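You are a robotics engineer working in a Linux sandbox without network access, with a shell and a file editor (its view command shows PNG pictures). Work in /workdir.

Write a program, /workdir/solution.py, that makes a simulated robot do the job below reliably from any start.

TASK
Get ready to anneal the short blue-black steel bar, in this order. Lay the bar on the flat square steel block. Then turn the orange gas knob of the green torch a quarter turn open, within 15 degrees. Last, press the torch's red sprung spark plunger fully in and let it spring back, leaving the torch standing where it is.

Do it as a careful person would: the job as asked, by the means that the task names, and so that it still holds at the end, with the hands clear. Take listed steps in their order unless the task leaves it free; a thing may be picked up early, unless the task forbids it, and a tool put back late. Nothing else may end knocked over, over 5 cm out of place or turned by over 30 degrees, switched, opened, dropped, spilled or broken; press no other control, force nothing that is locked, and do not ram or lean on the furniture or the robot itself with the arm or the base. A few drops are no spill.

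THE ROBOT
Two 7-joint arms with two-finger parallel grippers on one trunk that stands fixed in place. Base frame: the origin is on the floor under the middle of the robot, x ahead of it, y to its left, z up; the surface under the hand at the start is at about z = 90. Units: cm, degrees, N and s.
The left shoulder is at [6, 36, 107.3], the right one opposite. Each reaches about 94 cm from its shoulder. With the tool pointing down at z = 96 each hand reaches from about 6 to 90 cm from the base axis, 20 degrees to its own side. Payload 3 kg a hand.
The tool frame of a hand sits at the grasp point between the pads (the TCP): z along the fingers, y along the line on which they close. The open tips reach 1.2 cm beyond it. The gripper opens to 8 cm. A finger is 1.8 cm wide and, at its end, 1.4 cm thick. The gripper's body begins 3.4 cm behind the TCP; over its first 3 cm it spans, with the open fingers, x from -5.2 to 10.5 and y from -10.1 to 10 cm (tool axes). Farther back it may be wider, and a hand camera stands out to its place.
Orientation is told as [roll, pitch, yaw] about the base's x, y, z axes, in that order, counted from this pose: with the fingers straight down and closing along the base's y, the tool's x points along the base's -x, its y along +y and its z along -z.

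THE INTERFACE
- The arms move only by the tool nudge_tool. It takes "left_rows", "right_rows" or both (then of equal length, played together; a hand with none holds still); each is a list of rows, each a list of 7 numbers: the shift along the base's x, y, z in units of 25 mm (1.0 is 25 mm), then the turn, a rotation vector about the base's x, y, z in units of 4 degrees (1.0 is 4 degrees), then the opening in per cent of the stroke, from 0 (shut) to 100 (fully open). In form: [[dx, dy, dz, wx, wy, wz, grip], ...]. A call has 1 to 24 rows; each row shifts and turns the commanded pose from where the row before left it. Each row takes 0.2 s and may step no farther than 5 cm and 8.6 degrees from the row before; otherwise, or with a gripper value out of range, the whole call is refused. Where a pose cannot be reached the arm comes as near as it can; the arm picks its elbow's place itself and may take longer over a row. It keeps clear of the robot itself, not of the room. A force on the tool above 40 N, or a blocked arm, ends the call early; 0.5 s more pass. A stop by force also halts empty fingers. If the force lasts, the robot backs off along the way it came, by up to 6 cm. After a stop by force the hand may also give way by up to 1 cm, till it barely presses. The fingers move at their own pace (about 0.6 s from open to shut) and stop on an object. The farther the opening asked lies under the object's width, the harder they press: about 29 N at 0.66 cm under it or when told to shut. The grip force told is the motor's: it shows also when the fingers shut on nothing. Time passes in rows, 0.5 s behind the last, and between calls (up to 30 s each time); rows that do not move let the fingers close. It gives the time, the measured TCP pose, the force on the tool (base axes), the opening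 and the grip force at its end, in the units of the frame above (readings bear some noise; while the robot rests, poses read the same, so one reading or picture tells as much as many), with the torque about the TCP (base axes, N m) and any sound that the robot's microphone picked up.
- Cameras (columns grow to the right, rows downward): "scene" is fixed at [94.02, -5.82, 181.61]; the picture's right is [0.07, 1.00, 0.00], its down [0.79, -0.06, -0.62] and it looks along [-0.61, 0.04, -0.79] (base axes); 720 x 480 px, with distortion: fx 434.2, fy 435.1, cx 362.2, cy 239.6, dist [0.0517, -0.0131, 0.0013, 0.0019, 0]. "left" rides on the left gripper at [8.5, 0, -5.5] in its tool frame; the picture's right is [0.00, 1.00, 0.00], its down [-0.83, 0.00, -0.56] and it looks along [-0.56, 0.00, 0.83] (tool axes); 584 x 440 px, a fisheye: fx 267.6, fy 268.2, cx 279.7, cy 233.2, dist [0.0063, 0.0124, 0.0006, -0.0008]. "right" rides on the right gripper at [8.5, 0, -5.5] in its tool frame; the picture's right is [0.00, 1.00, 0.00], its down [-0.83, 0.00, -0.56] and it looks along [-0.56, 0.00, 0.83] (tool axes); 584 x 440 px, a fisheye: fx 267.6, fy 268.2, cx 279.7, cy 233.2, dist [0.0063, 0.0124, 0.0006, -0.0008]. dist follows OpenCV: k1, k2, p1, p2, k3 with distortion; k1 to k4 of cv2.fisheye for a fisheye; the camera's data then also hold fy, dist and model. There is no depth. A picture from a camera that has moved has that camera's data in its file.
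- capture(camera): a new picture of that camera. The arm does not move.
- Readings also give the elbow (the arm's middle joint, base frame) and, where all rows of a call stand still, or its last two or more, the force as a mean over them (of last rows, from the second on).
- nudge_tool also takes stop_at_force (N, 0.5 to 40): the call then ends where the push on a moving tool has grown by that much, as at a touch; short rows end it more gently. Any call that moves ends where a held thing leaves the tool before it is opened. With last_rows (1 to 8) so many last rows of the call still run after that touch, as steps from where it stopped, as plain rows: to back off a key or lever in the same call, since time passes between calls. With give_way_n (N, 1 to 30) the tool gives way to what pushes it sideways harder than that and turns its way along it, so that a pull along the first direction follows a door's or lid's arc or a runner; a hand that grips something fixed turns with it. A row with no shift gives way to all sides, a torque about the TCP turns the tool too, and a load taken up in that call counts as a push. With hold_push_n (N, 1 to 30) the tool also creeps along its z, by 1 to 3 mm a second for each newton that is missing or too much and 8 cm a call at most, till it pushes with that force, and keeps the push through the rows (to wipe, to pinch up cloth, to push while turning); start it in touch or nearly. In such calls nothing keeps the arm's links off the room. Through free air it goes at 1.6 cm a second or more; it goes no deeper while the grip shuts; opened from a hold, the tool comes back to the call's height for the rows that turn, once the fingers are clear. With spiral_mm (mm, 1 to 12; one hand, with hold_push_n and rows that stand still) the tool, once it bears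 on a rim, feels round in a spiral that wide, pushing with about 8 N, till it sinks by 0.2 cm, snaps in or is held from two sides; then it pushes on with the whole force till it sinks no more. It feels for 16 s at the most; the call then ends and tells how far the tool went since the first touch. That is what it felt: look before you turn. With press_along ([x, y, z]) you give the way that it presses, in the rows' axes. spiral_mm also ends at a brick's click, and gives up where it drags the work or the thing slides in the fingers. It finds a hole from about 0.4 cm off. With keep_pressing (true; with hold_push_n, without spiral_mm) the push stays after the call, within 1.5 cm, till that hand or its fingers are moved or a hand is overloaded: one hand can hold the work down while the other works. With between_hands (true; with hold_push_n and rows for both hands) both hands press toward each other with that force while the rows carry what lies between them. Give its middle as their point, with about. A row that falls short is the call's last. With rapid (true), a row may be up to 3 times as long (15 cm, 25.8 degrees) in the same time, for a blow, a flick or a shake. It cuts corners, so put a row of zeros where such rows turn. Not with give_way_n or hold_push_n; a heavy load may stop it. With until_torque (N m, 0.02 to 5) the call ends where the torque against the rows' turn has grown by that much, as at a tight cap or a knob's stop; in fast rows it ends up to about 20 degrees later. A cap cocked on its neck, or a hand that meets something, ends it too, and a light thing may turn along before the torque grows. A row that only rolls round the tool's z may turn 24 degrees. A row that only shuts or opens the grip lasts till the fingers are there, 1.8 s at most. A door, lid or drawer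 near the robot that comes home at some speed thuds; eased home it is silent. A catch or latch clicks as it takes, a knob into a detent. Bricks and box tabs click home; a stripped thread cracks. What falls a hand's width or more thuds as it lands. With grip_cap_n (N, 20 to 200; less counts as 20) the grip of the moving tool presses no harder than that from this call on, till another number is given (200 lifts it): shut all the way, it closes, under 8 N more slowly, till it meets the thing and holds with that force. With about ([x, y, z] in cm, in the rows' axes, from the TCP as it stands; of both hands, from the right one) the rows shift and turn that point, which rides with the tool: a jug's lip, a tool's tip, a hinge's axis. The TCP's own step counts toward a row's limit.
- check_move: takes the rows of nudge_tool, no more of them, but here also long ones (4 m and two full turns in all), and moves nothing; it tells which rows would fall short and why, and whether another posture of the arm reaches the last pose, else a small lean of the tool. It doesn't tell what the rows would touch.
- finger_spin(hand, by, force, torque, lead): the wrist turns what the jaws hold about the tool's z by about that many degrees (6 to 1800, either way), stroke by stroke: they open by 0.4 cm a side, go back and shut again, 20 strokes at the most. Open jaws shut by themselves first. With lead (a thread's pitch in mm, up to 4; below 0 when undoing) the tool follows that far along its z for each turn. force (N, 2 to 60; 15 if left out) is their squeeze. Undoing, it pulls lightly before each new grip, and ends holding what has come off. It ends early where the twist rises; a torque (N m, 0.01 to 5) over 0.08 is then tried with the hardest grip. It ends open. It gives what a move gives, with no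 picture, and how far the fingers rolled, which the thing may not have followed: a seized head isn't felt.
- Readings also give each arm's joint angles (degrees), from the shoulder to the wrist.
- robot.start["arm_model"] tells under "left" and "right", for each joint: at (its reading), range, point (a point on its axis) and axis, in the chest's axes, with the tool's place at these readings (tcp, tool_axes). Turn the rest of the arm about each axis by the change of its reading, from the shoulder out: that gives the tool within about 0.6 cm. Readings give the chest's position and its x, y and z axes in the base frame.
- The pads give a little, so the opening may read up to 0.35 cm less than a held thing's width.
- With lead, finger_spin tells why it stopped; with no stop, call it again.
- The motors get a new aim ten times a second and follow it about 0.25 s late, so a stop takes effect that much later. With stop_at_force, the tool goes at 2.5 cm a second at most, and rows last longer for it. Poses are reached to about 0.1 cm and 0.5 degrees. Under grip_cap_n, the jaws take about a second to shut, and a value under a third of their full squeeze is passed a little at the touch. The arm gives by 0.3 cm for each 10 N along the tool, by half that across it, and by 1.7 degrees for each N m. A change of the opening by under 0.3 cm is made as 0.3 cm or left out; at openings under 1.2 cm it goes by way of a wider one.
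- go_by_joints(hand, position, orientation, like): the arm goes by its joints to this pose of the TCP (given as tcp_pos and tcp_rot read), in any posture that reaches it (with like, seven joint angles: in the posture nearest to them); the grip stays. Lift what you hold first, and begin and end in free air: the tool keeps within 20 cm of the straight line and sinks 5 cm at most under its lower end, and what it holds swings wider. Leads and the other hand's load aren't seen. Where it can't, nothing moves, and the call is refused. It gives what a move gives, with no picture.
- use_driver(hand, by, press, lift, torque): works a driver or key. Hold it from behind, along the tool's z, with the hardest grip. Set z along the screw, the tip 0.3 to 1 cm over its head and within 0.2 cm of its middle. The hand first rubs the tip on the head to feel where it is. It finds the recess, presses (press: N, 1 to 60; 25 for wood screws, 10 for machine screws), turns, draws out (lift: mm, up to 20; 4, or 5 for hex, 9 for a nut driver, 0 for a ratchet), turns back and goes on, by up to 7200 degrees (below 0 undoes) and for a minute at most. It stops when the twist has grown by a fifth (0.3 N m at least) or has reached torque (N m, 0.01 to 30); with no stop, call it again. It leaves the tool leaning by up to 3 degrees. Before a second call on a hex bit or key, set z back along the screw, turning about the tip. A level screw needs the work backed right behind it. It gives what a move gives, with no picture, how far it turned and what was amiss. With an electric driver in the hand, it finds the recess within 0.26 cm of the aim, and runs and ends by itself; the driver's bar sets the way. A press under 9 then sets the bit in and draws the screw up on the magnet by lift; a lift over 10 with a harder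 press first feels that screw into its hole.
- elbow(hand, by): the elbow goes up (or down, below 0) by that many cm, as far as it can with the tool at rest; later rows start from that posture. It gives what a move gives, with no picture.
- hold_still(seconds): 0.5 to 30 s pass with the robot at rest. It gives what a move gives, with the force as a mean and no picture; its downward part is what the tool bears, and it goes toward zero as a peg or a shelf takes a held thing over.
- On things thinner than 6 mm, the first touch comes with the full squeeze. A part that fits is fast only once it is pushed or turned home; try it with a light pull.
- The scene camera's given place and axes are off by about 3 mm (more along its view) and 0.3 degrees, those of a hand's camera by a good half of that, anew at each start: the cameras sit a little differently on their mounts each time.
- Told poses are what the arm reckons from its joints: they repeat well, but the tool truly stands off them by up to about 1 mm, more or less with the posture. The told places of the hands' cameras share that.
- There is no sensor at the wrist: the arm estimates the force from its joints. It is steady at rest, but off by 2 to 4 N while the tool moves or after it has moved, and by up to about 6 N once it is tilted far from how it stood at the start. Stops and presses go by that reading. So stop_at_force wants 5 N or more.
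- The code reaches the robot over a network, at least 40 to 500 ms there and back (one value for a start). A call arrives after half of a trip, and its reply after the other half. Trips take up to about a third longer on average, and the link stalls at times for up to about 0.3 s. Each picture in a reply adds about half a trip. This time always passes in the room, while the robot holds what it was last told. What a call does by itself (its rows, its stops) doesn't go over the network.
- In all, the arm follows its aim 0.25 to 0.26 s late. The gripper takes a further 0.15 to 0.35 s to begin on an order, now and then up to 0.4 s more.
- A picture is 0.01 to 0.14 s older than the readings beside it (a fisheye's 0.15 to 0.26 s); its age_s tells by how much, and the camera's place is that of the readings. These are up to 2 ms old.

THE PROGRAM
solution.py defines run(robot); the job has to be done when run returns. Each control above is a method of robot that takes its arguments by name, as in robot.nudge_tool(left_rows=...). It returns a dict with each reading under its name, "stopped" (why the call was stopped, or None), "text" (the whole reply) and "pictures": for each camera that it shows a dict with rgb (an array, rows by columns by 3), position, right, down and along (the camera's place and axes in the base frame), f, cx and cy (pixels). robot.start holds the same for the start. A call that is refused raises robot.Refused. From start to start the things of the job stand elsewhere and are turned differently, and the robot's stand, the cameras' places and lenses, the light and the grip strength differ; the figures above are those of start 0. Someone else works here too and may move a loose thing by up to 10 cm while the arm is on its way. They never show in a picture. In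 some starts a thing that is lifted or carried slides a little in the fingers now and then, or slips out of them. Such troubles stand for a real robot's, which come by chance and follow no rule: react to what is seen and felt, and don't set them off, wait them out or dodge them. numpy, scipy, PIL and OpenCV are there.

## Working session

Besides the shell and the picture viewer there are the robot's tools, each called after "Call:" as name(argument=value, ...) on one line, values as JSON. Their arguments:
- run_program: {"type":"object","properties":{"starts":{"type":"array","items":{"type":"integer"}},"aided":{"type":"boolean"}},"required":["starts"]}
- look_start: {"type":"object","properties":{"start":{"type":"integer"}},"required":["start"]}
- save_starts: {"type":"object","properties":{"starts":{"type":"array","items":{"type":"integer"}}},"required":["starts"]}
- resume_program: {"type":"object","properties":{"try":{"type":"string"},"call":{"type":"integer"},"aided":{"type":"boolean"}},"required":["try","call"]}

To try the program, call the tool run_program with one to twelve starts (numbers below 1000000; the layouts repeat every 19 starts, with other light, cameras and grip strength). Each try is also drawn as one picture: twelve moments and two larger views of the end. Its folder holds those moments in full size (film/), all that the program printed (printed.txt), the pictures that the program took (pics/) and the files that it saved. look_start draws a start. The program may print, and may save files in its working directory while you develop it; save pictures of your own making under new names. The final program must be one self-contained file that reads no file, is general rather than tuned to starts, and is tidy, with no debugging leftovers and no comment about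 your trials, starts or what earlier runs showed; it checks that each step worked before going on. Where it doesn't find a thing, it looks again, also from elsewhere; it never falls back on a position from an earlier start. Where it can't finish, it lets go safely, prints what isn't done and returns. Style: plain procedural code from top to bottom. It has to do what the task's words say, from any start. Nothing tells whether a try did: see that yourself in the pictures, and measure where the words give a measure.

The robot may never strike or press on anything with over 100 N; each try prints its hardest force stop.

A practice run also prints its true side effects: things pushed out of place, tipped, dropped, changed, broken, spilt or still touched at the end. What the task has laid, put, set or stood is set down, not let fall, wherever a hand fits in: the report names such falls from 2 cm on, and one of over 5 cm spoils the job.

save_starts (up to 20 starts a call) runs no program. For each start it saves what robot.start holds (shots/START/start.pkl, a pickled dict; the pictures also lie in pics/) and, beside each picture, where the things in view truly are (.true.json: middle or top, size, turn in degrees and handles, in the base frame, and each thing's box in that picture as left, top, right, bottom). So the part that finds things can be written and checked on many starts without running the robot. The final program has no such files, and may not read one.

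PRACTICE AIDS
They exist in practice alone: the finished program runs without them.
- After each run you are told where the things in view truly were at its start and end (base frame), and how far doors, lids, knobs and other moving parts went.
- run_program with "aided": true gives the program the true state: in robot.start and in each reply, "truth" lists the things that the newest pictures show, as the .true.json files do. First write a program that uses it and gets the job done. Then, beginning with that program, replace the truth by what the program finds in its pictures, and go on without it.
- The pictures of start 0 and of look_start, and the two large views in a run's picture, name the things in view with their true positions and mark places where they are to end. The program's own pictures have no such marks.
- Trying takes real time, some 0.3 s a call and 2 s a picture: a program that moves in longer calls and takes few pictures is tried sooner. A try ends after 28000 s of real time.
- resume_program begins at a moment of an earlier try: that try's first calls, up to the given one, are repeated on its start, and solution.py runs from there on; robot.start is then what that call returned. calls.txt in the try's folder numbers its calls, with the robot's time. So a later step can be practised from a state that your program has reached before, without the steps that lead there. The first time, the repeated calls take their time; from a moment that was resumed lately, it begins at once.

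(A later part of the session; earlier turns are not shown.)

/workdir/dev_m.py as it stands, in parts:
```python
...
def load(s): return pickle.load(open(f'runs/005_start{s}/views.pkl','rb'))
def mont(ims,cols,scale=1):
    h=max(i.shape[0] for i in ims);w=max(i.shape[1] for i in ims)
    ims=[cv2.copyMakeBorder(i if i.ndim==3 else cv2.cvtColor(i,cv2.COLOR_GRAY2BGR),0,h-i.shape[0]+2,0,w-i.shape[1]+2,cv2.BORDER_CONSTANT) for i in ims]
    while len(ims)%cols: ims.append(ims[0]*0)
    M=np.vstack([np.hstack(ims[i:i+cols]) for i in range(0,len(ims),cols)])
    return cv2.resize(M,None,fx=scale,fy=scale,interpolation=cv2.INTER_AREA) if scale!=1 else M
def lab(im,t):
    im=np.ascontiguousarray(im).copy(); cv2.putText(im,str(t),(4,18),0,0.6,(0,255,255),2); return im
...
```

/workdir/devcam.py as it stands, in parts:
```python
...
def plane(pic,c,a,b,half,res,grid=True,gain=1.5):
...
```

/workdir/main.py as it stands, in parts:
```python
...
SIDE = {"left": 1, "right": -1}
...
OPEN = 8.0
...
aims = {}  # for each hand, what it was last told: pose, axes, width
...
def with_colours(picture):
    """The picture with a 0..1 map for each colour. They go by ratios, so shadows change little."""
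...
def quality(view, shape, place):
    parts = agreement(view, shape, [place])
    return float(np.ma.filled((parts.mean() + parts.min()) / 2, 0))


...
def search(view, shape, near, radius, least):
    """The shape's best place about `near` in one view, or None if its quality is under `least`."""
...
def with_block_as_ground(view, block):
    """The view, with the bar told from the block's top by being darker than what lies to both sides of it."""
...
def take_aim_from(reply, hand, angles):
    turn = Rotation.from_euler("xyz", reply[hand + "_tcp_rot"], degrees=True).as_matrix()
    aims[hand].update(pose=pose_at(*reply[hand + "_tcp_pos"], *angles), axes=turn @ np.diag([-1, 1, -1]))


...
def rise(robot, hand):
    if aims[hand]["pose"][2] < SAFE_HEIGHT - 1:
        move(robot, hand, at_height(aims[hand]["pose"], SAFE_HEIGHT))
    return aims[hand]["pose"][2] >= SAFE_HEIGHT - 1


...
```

```bash
cd /workdir && grep -v quality runs/011_start1/log.txt | tail -75 | cut -c1-170; sed -n '28,60p' runs/005_start5/calls.txt | cut -c1-90
```

```text
  capture 7 right t None
 look_down ( right [ 65.32 -17.03  90.   111.59] -90 4)  -> .
  move ( right [ 58.85 -17.9  111.   187.74  17.     0.  ] 8.00)  -> R(True w8.01 F[-0.5, -0.8, -0.5]  )
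  capture 8 right t None
 look_down ( right [ 65.32 -17.03  90.   111.59] -170 0)  -> .
  move ( right [ 62.2  -17.45 111.   187.74  13.     0.  ] 8.00)  -> R(True w8.01 F[0.7, -1.4, -0.5]  )
  capture 9 right t None
 look_down ( right [ 65.32 -17.03  90.   111.59] -170 4)  -> .
  move ( right [ 36. -42. 135.   0.   0.   0.] 8.00)  -> R(True w8.01 F[0.5, -1.0, 0.2]  )
  move ( left [ 42.  16. 132.   0.   4.   0.] 8.00)  -> R(True w8.01 F[-0.6, -1.2, -0.6]  )
  capture 10 left t None
  capture 11 right t None
  capture 12 scene t None
   search (. TORCH (55 0 90.00) 60 0.50)  -> [ 45.15 -15.64  90.   271.18]
   search (. TORCH (55 0 90.00) 60 0.50)  -> [ 45.25 -15.05  90.   274.85]
   search (. TORCH (55 0 90.00) 60 0.50)  -> [ 46.12 -15.07  90.   262.12]
  find ((. . .) TORCH 0.50)  -> [ 45.15 -15.64  90.   271.18]
   move ( left [ 50.35 -11.7  111.    37.17  17.     0.  ] 8.00)  -> R(True w8.01 F[-0.1, -0.6, 1.1]  )
   capture 13 left t None
  look_down ( left [ 45.15 -15.64  90.   271.18] 90)  -> .
  search (. KH [ 45.15 -15.64  90.   271.18] 5 0.55)  -> [ 45.45 -14.94  90.   269.69]
  knob_opening (. [ 45.44 -14.91  90.   269.98])  -> 0
   move ( left [  40.28  -18.9   111.   -142.24   17.      0.  ] 8.00)  -> R(True w8.01 F[0.7, 0.0, 0.1]  )
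   capture 14 left t None
  look_down ( left [ 45.44 -14.91  90.   269.98] -90)  -> .
  search (. KH [ 45.44 -14.91  90.   269.98] 5 0.55)  -> [ 45.37 -14.83  90.   270.95]
  knob_opening (. [ 45.38 -14.83  90.   270.95])  -> -1
 measure_torch ( None)  -> ([ 45.41 -14.87  90.   270.46] -0.50)
 move ( left [  45.41  -14.87  111.   -166.99    0.      0.  ] 8.00)  -> R(True w8.01 F[-0.1, -0.9, -0.1]  )
  capture 15 left t None
 torch_still_there ( left [ 45.41 -14.87  90.   270.46])  -> True
 move ( left [  45.41  -14.87  106.2  -166.99    0.      0.  ] 4.50) {'step': 0.5, 'stop_at_force': 8} -> R(True w4.51 F[-0.1, -1.7, 1.4]  )
 move ( left [  45.41  -14.87  106.2  -166.99    0.      0.  ] 0) {'grip_cap_n': 200} -> R(True w2.02 F[-0.1, -1.6, 1.5]  )
 move ( left [  45.41  -14.87  105.8  -166.99    0.      0.  ])  -> R(True w2.02 F[-0.8, -0.2, 9.2]  )
 move ( left [ 45.41 -14.87 105.8  -77.49   0.     0.  ]) {'turn': 5} -> R(True w2.02 F[-1.1, -0.1, 8.1]  )
 move ( left [ 45.41 -14.87 106.2  -77.49   0.     0.  ])  -> R(True w2.02 F[-0.1, -1.3, 1.4]  )
 move ( left [ 45.41 -14.87 106.2  -77.49   0.     0.  ] 4.50)  -> R(True w4.51 F[0.2, -1.4, 1.1]  )
   move ( left [ 45.41 -14.87 111.   -77.49   0.     0.  ])  -> R(True w4.51 F[-0.3, -0.7, 0.5]  )
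   move ( left [ 50.56 -10.87 111.    37.76  17.     0.  ] 8.00)  -> R(True w8.01 F[-0.9, -0.8, 0.1]  )
   capture 16 left t None
  look_down ( left [ 45.41 -14.87  90.   270.46] 90)  -> .
  search (. KH [ 45.41 -14.87  90.   270.46] 5 0.55)  -> [ 45.41 -14.93  90.   268.69]
  knob_opening (. [ 45.42 -14.94  90.   270.44])  -> 93
   move ( left [  40.26  -18.93  111.   -142.27   17.      0.  ] 8.00)  -> R(True w8.01 F[0.0, -0.1, 0.4]  )
   capture 17 left t None
  look_down ( left [ 45.42 -14.94  90.   270.44] -90)  -> .
  search (. KH [ 45.42 -14.94  90.   270.44] 5 0.55)  -> [ 45.3  -14.81  90.   269.93]
  knob_opening (. [ 45.39 -14.81  90.   268.74])  -> 93
 measure_torch ( [ 45.41 -14.87  90.   270.46])  -> ([ 45.4  -14.87  90.   269.59] 93.00)
  move ( left [  40.38  -14.54  111.   -180.41   51.     -5.5 ] 8.00)  -> R(True w8.01 F[-1.6, -1.8, 1.3]  )
  move ( left [  40.38  -14.54  104.52 -180.41   51.     -5.5 ]) {'step': 1.5} -> R(True w8.01 F[-0.7, -1.0, 0.0]  )
   capture 18 left t None
  torch_still_there ( left [ 45.4  -14.87  90.   269.59])  -> True
  move ( left [  44.26  -14.57  101.37 -180.41   51.     -5.5 ]) {'step': 1} -> R(True w8.01 F[-2.1, -1.4, 0.9]  )
  capture 19 left t None
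  move ( left [  44.58  -14.57  101.76 -180.41   51.     -5.5 ])  -> R(True w8.01 F[-1.7, -0.5, 0.2]  )
  move ( left [  44.58  -14.57  101.76 -180.41   51.     -5.5 ] 6.40) {'grip_cap_n': 20} -> R(True w6.4 F[-1.0, -0.3, -0.3]  )
  move ( left [  44.58  -14.57  101.76 -180.41   51.     -5.5 ] 0)  -> R(True w5.02 F[-1.2, 0.4, 0.2]  click, click)
  move ( left [  44.58  -14.57  101.76 -180.41   51.     -5.5 ] 8.00)  -> R(True w8.01 F[-1.2, -0.3, -0.5]  )
  move ( left [  44.07  -14.57  101.14 -180.41   51.     -5.5 ])  -> R(True w8.01 F[-0.8, 0.4, 1.4]  )
  move ( left [  39.41  -14.53  104.92 -180.41   51.     -5.5 ]) {'step': 1} -> R(True w8.01 F[0.2, -1.8, -1.3]  )
 press_plunger ( [ 45.4  -14.87  90.   269.59])  -> True
   move ( left [  39.41  -14.53  111.   -180.41   51.     -5.5 ])  -> R(True w8.01 F[0.1, -0.3, -1.3]  )
   move ( left [ 50.56 -10.88 111.    37.76  17.     0.  ] 8.00)  -> R(True w8.01 F[-0.4, -2.1, 0.5]  )
   capture 20 left t None
  look_down ( left [ 45.4  -14.87  90.   269.59] 90)  -> .
  search (. KH [ 45.4  -14.87  90.   269.59] 5 0.55)  -> [ 45.4  -14.96  90.   269.74]
  knob_opening (. [ 45.43 -14.98  90.   269.53])  -> 89
   move ( left [  40.27  -18.97  111.   -142.28   17.      0.  ] 8.00)  -> R(True w8.01 F[-1.1, 0.1, 0.2]  )
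   capture 21 left t None
  look_down ( left [ 45.43 -14.98  90.   269.53] -90)  -> .
  search (. KH [ 45.43 -14.98  90.   269.53] 5 0.55)  -> [ 45.39 -14.94  90.   269.92]
  knob_opening (. [ 45.39 -14.85  90.   268.23])  -> 87
 measure_torch ( [ 45.4  -14.87  90.   269.59])  -> ([ 45.41 -14.91  90.   268.88] 88.00)
 move ( left [ 36.  42. 135.   0.   0.   0.] 8.00)  -> R(True w8.01 F[1.1, -0.6, 0.9]  )
28 35.9 s capture
29 37.6 s nudge_tool
30 38.0 s capture
31 40.5 s nudge_tool
32 41.0 s capture
33 42.6 s nudge_tool
34 43.0 s capture
35 46.5 s nudge_tool
36 46.9 s capture
37 48.4 s nudge_tool
38 48.8 s capture
39 50.8 s nudge_tool
40 52.3 s nudge_tool
41 53.4 s nudge_tool
42 58.0 s nudge_tool
43 59.1 s nudge_tool
44 60.9 s nudge_tool
45 62.0 s nudge_tool
46 62.4 s capture
47 64.0 s nudge_tool
48 64.5 s capture
49 68.0 s nudge_tool
50 68.4 s capture
51 70.5 s nudge_tool
52 71.0 s capture
53 72.5 s nudge_tool
54 72.8 s capture
55 75.1 s nudge_tool
56 76.3 s nudge_tool
57 76.6 s capture
58 78.3 s nudge_tool
59 80.4 s nudge_tool
60 80.8 s capture
```

View /workdir/runs/011_start1/film.png

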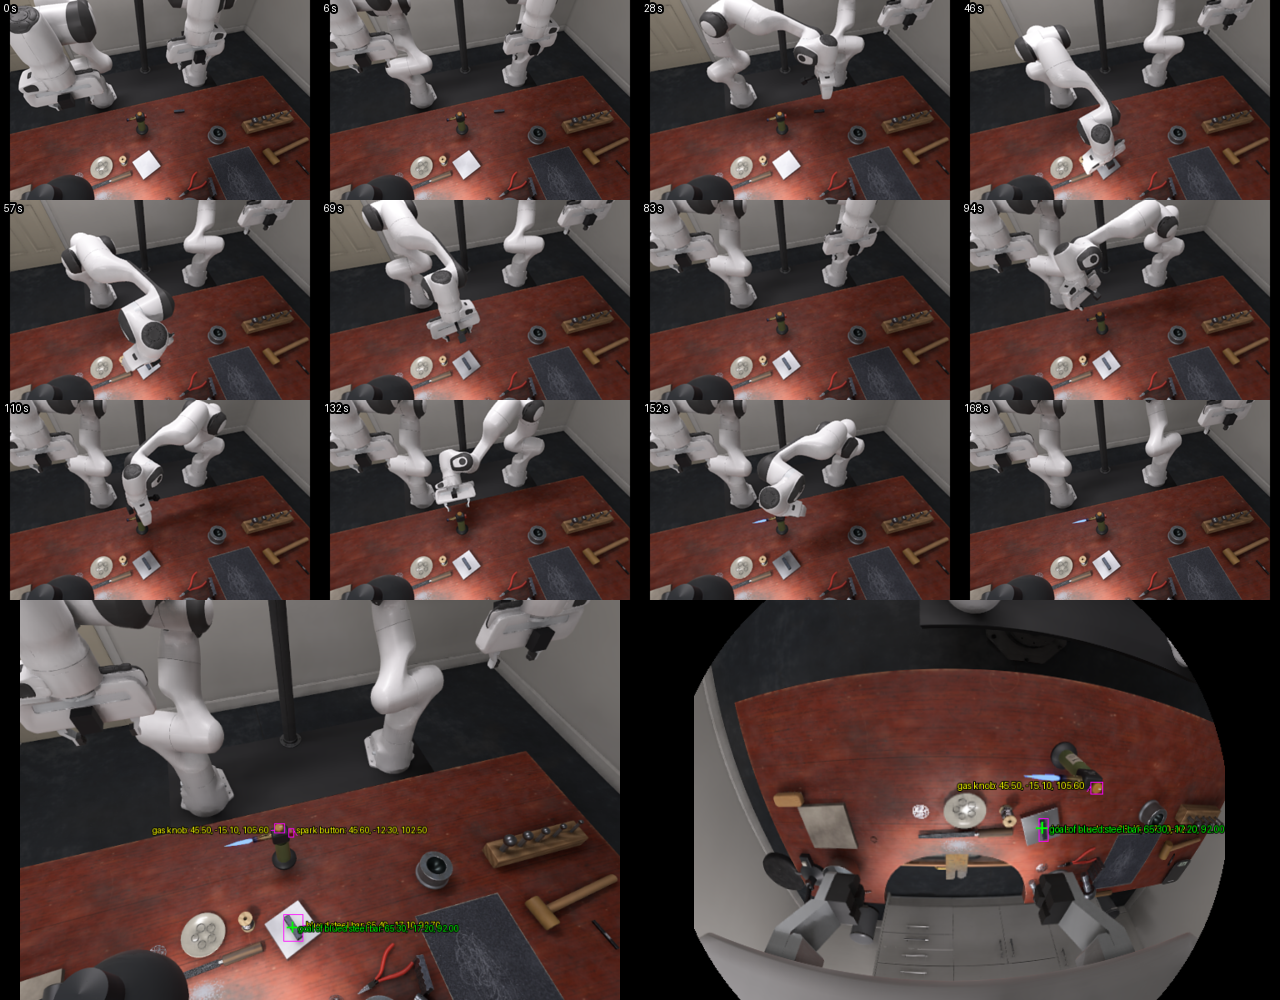

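```bash
cd /workdir && sed -n '52,92p' runs/011_start1/calls.txt | cut -c1-40 | paste - - - - ; sed -n '59,68p' runs/005_start5/calls.txt | paste - - - -; ls runs/011_start1 runs/005_start5; grep -h -o "heard[^]]*" runs/005_start*/printed.txt | sort | uniq -c
cat > extra2.py <<'E'
def _run(robot):
    for hand in SIDE: aims[hand]={'width':OPEN}
    take_aim_from(robot.start,'left',(-180.4,51,-5.5))
    rise(robot,'left')
E
cat main.py wrap.py extra2.py > solution.py
```

```text
52 95.6 s capture	53 98.0 s nudge_tool	54 99.2 s hold_still	55 99.3 s capture
56 102.9 s nudge_tool	57 104.2 s nudge_tool	58 105.2 s nudge_tool	59 109.7 s nudge_tool
60 110.8 s nudge_tool	61 111.8 s nudge_tool	62 113.1 s nudge_tool	63 117.7 s nudge_tool
64 118.9 s hold_still	65 119.0 s capture	66 124.7 s nudge_tool	67 125.8 s hold_still
68 126.0 s capture	69 129.0 s nudge_tool	70 130.9 s nudge_tool	71 132.1 s hold_still
72 132.2 s capture	73 134.2 s nudge_tool	74 135.4 s hold_still	75 135.5 s capture
76 136.7 s nudge_tool	77 138.0 s nudge_tool	78 139.6 s nudge_tool	79 140.8 s hold_still
80 142.2 s nudge_tool	81 143.3 s nudge_tool	82 145.5 s nudge_tool	83 146.8 s nudge_tool
84 152.2 s nudge_tool	85 154.9 s nudge_tool	86 156.1 s hold_still	87 156.2 s capture
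88 161.8 s nudge_tool	89 163.0 s hold_still	90 163.1 s capture	91 168.1 s nudge_tool
59 80.4 s nudge_tool	60 80.8 s capture	61 82.5 s nudge_tool	62 82.9 s capture
63 84.3 s nudge_tool	64 86.3 s nudge_tool	65 86.7 s capture	66 89.0 s nudge_tool
67 89.4 s capture			
runs/005_start5:
calls.txt
film
film.png
pics
printed.txt
solution.py
views.pkl

runs/011_start1:
calls.txt
film
film.png
log.txt
pics
printed.txt
solution.py
views.pkl
      9 heard: click'
      3 heard: click, click'
```

Call:
resume_program(try="011_start1", call=82)

```text
start 1: the program ran to its end; ended at 147 s after 1 calls; force stops 0; side effects: the machine was left at fault (fault torch); picture: runs/012_start1/film.png
truly, at the start (base frame, cm): blued steel bar middle [40.3, 8.5, 90.7], turned -100.0 degrees; steel bench block top [65.3, -17.2, 92.0], turned -75.0 degrees; gas knob middle [45.5, -15.0, 105.6], turned to 0.0 degrees (shut 0.0, open 90.0); spark button middle [45.5, -12.3, 102.5], slid to -0.0 (shut 0.0, open 0.5); binding wire spool middle [61.0, -27.5, 92.5], turned -90.0 degrees; butane torch middle [45.5, -16.7, 97.2], turned -90.0 degrees; silver ring middle [59.3, -36.3, 90.6], turned -90.0 degrees; silver ring middle [58.5, -38.7, 90.6], turned -90.0 degrees; silver ring middle [61.7, -36.3, 90.6], turned -90.0 degrees; parts dish middle [60.5, -38.0, 90.9], turned -90.0 degrees; silver ring middle [60.5, -40.1, 90.6], turned -90.0 degrees; silver ring middle [62.5, -38.7, 90.6], turned -90.0 degrees; hand file middle [68.0, -37.5, 91.1], turned -86.0 degrees
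truly, at the end (base frame, cm): blued steel bar middle [65.4, -17.1, 92.7], turned -161.0 degrees; steel bench block top [65.3, -17.2, 92.0], turned -75.0 degrees; gas knob middle [45.5, -15.1, 105.6], turned to 89.1 degrees (shut 0.0, open 90.0); spark button middle [45.6, -12.3, 102.5], slid to -0.0 (shut 0.0, open 0.5); butane torch middle [45.5, -16.8, 97.2], turned -91.0 degrees; binding wire spool middle [61.0, -27.5, 92.5], turned -90.0 degrees; steel bench block middle [65.3, -17.2, 91.0], turned -69.0 degrees; silver ring middle [59.3, -36.3, 90.6], turned -90.0 degrees; silver ring middle [58.5, -38.7, 90.6], turned -90.0 degrees; silver ring middle [61.7, -36.3, 90.6], turned -90.0 degrees; parts dish middle [60.5, -38.0, 90.9], turned -90.0 degrees; hand file middle [68.0, -37.5, 91.1], turned -86.0 degrees; silver ring middle [60.5, -40.1, 90.6], turned -90.0 degrees; silver ring middle [62.5, -38.7, 90.6], turned -90.0 degrees
truly, parts that move: gas knob turns from 0 (shut) to 90 (open) degrees: 0 at the start, 0 to 89.1 on the way, 89.1 at the end; spark button slides from 0 (shut) to 5 (open) mm: -0 at the start, -0 to 5 on the way, -0 at the end; chain-nose pliers handle turns from 0 (shut) to 28 (open) degrees: 0 at the start, 0 to 0 on the way, 0 at the end
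```

Call:
resume_program(try="011_start1", call=69)

```text
start 1: the program ran to its end; ended at 129 s after 0 calls; force stops 0; side effects: none; picture: runs/013_start1/film.png
truly, at the start (base frame, cm): blued steel bar middle [40.3, 8.5, 90.7], turned -100.0 degrees; steel bench block top [65.3, -17.2, 92.0], turned -75.0 degrees; gas knob middle [45.5, -15.0, 105.6], turned to 0.0 degrees (shut 0.0, open 90.0); spark button middle [45.5, -12.3, 102.5], slid to -0.0 (shut 0.0, open 0.5); binding wire spool middle [61.0, -27.5, 92.5], turned -90.0 degrees; butane torch middle [45.5, -16.7, 97.2], turned -90.0 degrees; silver ring middle [59.3, -36.3, 90.6], turned -90.0 degrees; silver ring middle [58.5, -38.7, 90.6], turned -90.0 degrees; silver ring middle [61.7, -36.3, 90.6], turned -90.0 degrees; parts dish middle [60.5, -38.0, 90.9], turned -90.0 degrees; silver ring middle [60.5, -40.1, 90.6], turned -90.0 degrees; silver ring middle [62.5, -38.7, 90.6], turned -90.0 degrees; hand file middle [68.0, -37.5, 91.1], turned -86.0 degrees
truly, at the end (base frame, cm): blued steel bar middle [65.4, -17.1, 92.7], turned -161.0 degrees; steel bench block top [65.3, -17.2, 92.0], turned -75.0 degrees; gas knob middle [45.5, -15.0, 105.6], turned to 89.1 degrees (shut 0.0, open 90.0); spark button middle [45.5, -12.3, 102.5], slid to -0.0 (shut 0.0, open 0.5); butane torch middle [45.5, -16.7, 97.2], turned -90.0 degrees; binding wire spool middle [61.0, -27.5, 92.5], turned -90.0 degrees; steel bench block middle [65.3, -17.2, 91.0], turned -69.0 degrees; silver ring middle [59.3, -36.3, 90.6], turned -90.0 degrees; silver ring middle [58.5, -38.7, 90.6], turned -90.0 degrees; silver ring middle [61.7, -36.3, 90.6], turned -90.0 degrees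; parts dish middle [60.5, -38.0, 90.9], turned -90.0 degrees; hand file middle [68.0, -37.5, 91.1], turned -86.0 degrees; silver ring middle [60.5, -40.1, 90.6], turned -90.0 degrees; silver ring middle [62.5, -38.7, 90.6], turned -90.0 degrees
truly, parts that move: gas knob turns from 0 (shut) to 90 (open) degrees: 0 at the start, 0 to 89.1 on the way, 89.1 at the end; spark button slides from 0 (shut) to 5 (open) mm: -0 at the start, -0 to -0 on the way, -0 at the end; chain-nose pliers handle turns from 0 (shut) to 28 (open) degrees: 0 at the start, 0 to 0 on the way, 0 at the end
```

```bash
cd /workdir && cat > solution.py <<'E'
def run(robot):
    robot.hold_still(seconds=8.5)
E
```

```text
(no output)
```

Call:
resume_program(try="011_start1", call=69)

```text
start 1: the program ran to its end; ended at 138 s after 1 calls; force stops 0; side effects: the machine was left at fault (fault torch); picture: runs/014_start1/film.png
truly, at the start (base frame, cm): blued steel bar middle [40.3, 8.5, 90.7], turned -100.0 degrees; steel bench block top [65.3, -17.2, 92.0], turned -75.0 degrees; gas knob middle [45.5, -15.0, 105.6], turned to 0.0 degrees (shut 0.0, open 90.0); spark button middle [45.5, -12.3, 102.5], slid to -0.0 (shut 0.0, open 0.5); binding wire spool middle [61.0, -27.5, 92.5], turned -90.0 degrees; butane torch middle [45.5, -16.7, 97.2], turned -90.0 degrees; silver ring middle [59.3, -36.3, 90.6], turned -90.0 degrees; silver ring middle [58.5, -38.7, 90.6], turned -90.0 degrees; silver ring middle [61.7, -36.3, 90.6], turned -90.0 degrees; parts dish middle [60.5, -38.0, 90.9], turned -90.0 degrees; silver ring middle [60.5, -40.1, 90.6], turned -90.0 degrees; silver ring middle [62.5, -38.7, 90.6], turned -90.0 degrees; hand file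 middle [68.0, -37.5, 91.1], turned -86.0 degrees
truly, at the end (base frame, cm): blued steel bar middle [65.4, -17.1, 92.7], turned -161.0 degrees; steel bench block top [65.3, -17.2, 92.0], turned -75.0 degrees; gas knob middle [45.5, -15.0, 105.6], turned to 89.1 degrees (shut 0.0, open 90.0); spark button middle [45.5, -12.3, 102.5], slid to -0.0 (shut 0.0, open 0.5); butane torch middle [45.5, -16.7, 97.2], turned -90.0 degrees; binding wire spool middle [61.0, -27.5, 92.5], turned -90.0 degrees; steel bench block middle [65.3, -17.2, 91.0], turned -69.0 degrees; silver ring middle [59.3, -36.3, 90.6], turned -90.0 degrees; silver ring middle [58.5, -38.7, 90.6], turned -90.0 degrees; silver ring middle [61.7, -36.3, 90.6], turned -90.0 degrees; parts dish middle [60.5, -38.0, 90.9], turned -90.0 degrees; hand file middle [68.0, -37.5, 91.1], turned -86.0 degrees; silver ring middle [60.5, -40.1, 90.6], turned -90.0 degrees; silver ring middle [62.5, -38.7, 90.6], turned -90.0 degrees
truly, parts that move: gas knob turns from 0 (shut) to 90 (open) degrees: 0 at the start, 0 to 89.1 on the way, 89.1 at the end; spark button slides from 0 (shut) to 5 (open) mm: -0 at the start, -0 to -0 on the way, -0 at the end
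```

```bash
cd /workdir && cat > solution.py <<'E'
def run(robot):
    print(robot.hold_still(seconds=5.2)['text'][:200])
E
cat > dev_a.py <<'E'
from dev_m import *
from devcam import *
import main as S
np.set_printoptions(precision=2,suppress=True,linewidth=200)
ims=[]
for s in (1,2):
    V=pickle.load(open(f'runs/011_start{s}/views.pkl','rb'))
    for cam,p,T in V[5:10]:
        B=T['steel bench block'];v=S.with_colours(p);b=S.search(v,S.BLOCK,[*B['top'][:2],90],5,.3);v=S.with_block_as_ground(v,b)
        q=S.search(v,S.BAR,b+[0,0,2,0],10,.2)
        ims.append(lab(plane(p,np.add(B['top'],[0,0,1.5]),[0,1,0],[1,0,0],8,.1,False,1),'%.2f'%S.quality(v,S.BAR,q)))
        ims.append(plane(dict(p,rgb=(np.dstack([v['ground'],0*v['bar'],v['bar']])*255).astype(np.uint8)),np.add(B['top'],[0,0,1.5]),[0,1,0],[1,0,0],8,.1,False,1))
for s in (0,4,7,15,18):
    V={(v[0],v[1]):v for v in load(s)}
    _,_,p,T,_=V['laid_high','left']
    B=T['steel bench block'];v=S.with_colours(p);b=S.search(v,S.BLOCK,[*B['top'][:2],90],5,.3);v=S.with_block_as_ground(v,b)
    ims.append(plane(p,np.add(B['top'],[0,0,1.5]),[0,1,0],[1,0,0],8,.1,False,1))
    ims.append(plane(dict(p,rgb=(np.dstack([v['ground'],0*v['bar'],v['bar']])*255).astype(np.uint8)),np.add(B['top'],[0,0,1.5]),[0,1,0],[1,0,0],8,.1,False,1))
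M=mont(ims,10);ims=[]
for s,t in ((12,'bar_low'),(13,'block_low')):
    p={(v[0],v[1]):v for v in load(s)}[t,'left'][2];v=S.with_colours(p)
    ims+=[p['rgb'][:,:,::-1],(np.dstack([v['bar'],0*v['bar'],v['ground']])*255).astype(np.uint8)]
cv2.imwrite('v/m.png',np.vstack([M,cv2.resize(mont(ims,4),(M.shape[1],306))]))
E
python dev_a.py
```

```text
(no output)
```

Call:
resume_program(try="011_start1", call=69)

```text
start 1: the program ran to its end; ended at 135 s after 1 calls; force stops 0; side effects: none; picture: runs/015_start1/film.png
truly, at the start (base frame, cm): blued steel bar middle [40.3, 8.5, 90.7], turned -100.0 degrees; steel bench block top [65.3, -17.2, 92.0], turned -75.0 degrees; gas knob middle [45.5, -15.0, 105.6], turned to 0.0 degrees (shut 0.0, open 90.0); spark button middle [45.5, -12.3, 102.5], slid to -0.0 (shut 0.0, open 0.5); binding wire spool middle [61.0, -27.5, 92.5], turned -90.0 degrees; butane torch middle [45.5, -16.7, 97.2], turned -90.0 degrees; silver ring middle [59.3, -36.3, 90.6], turned -90.0 degrees; silver ring middle [58.5, -38.7, 90.6], turned -90.0 degrees; silver ring middle [61.7, -36.3, 90.6], turned -90.0 degrees; parts dish middle [60.5, -38.0, 90.9], turned -90.0 degrees; silver ring middle [60.5, -40.1, 90.6], turned -90.0 degrees; silver ring middle [62.5, -38.7, 90.6], turned -90.0 degrees; hand file middle [68.0, -37.5, 91.1], turned -86.0 degrees
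truly, at the end (base frame, cm): blued steel bar middle [65.4, -17.1, 92.7], turned -161.0 degrees; steel bench block top [65.3, -17.2, 92.0], turned -75.0 degrees; gas knob middle [45.5, -15.0, 105.6], turned to 89.1 degrees (shut 0.0, open 90.0); spark button middle [45.5, -12.3, 102.5], slid to -0.0 (shut 0.0, open 0.5); butane torch middle [45.5, -16.7, 97.2], turned -90.0 degrees; binding wire spool middle [61.0, -27.5, 92.5], turned -90.0 degrees; steel bench block middle [65.3, -17.2, 91.0], turned -69.0 degrees; silver ring middle [59.3, -36.3, 90.6], turned -90.0 degrees; silver ring middle [58.5, -38.7, 90.6], turned -90.0 degrees; silver ring middle [61.7, -36.3, 90.6], turned -90.0 degrees; parts dish middle [60.5, -38.0, 90.9], turned -90.0 degrees; hand file middle [68.0, -37.5, 91.1], turned -86.0 degrees; silver ring middle [60.5, -40.1, 90.6], turned -90.0 degrees; silver ring middle [62.5, -38.7, 90.6], turned -90.0 degrees
truly, parts that move: gas knob turns from 0 (shut) to 90 (open) degrees: 0 at the start, 0 to 89.1 on the way, 89.1 at the end; spark button slides from 0 (shut) to 5 (open) mm: -0 at the start, -0 to -0 on the way, -0 at the end
t: 134.9
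left_tcp_pos: [40.49, -14.64, 111.0]
left_tcp_rot: [-6.9, 50.4, 170.9]
left_wrist_force: [-1.6, -1.4, 1.3]
left_mean force: [-1.69, -1.39, 1.25]
left_torque: [-0.26, 0.13, 0.15]
left_width: 8
```

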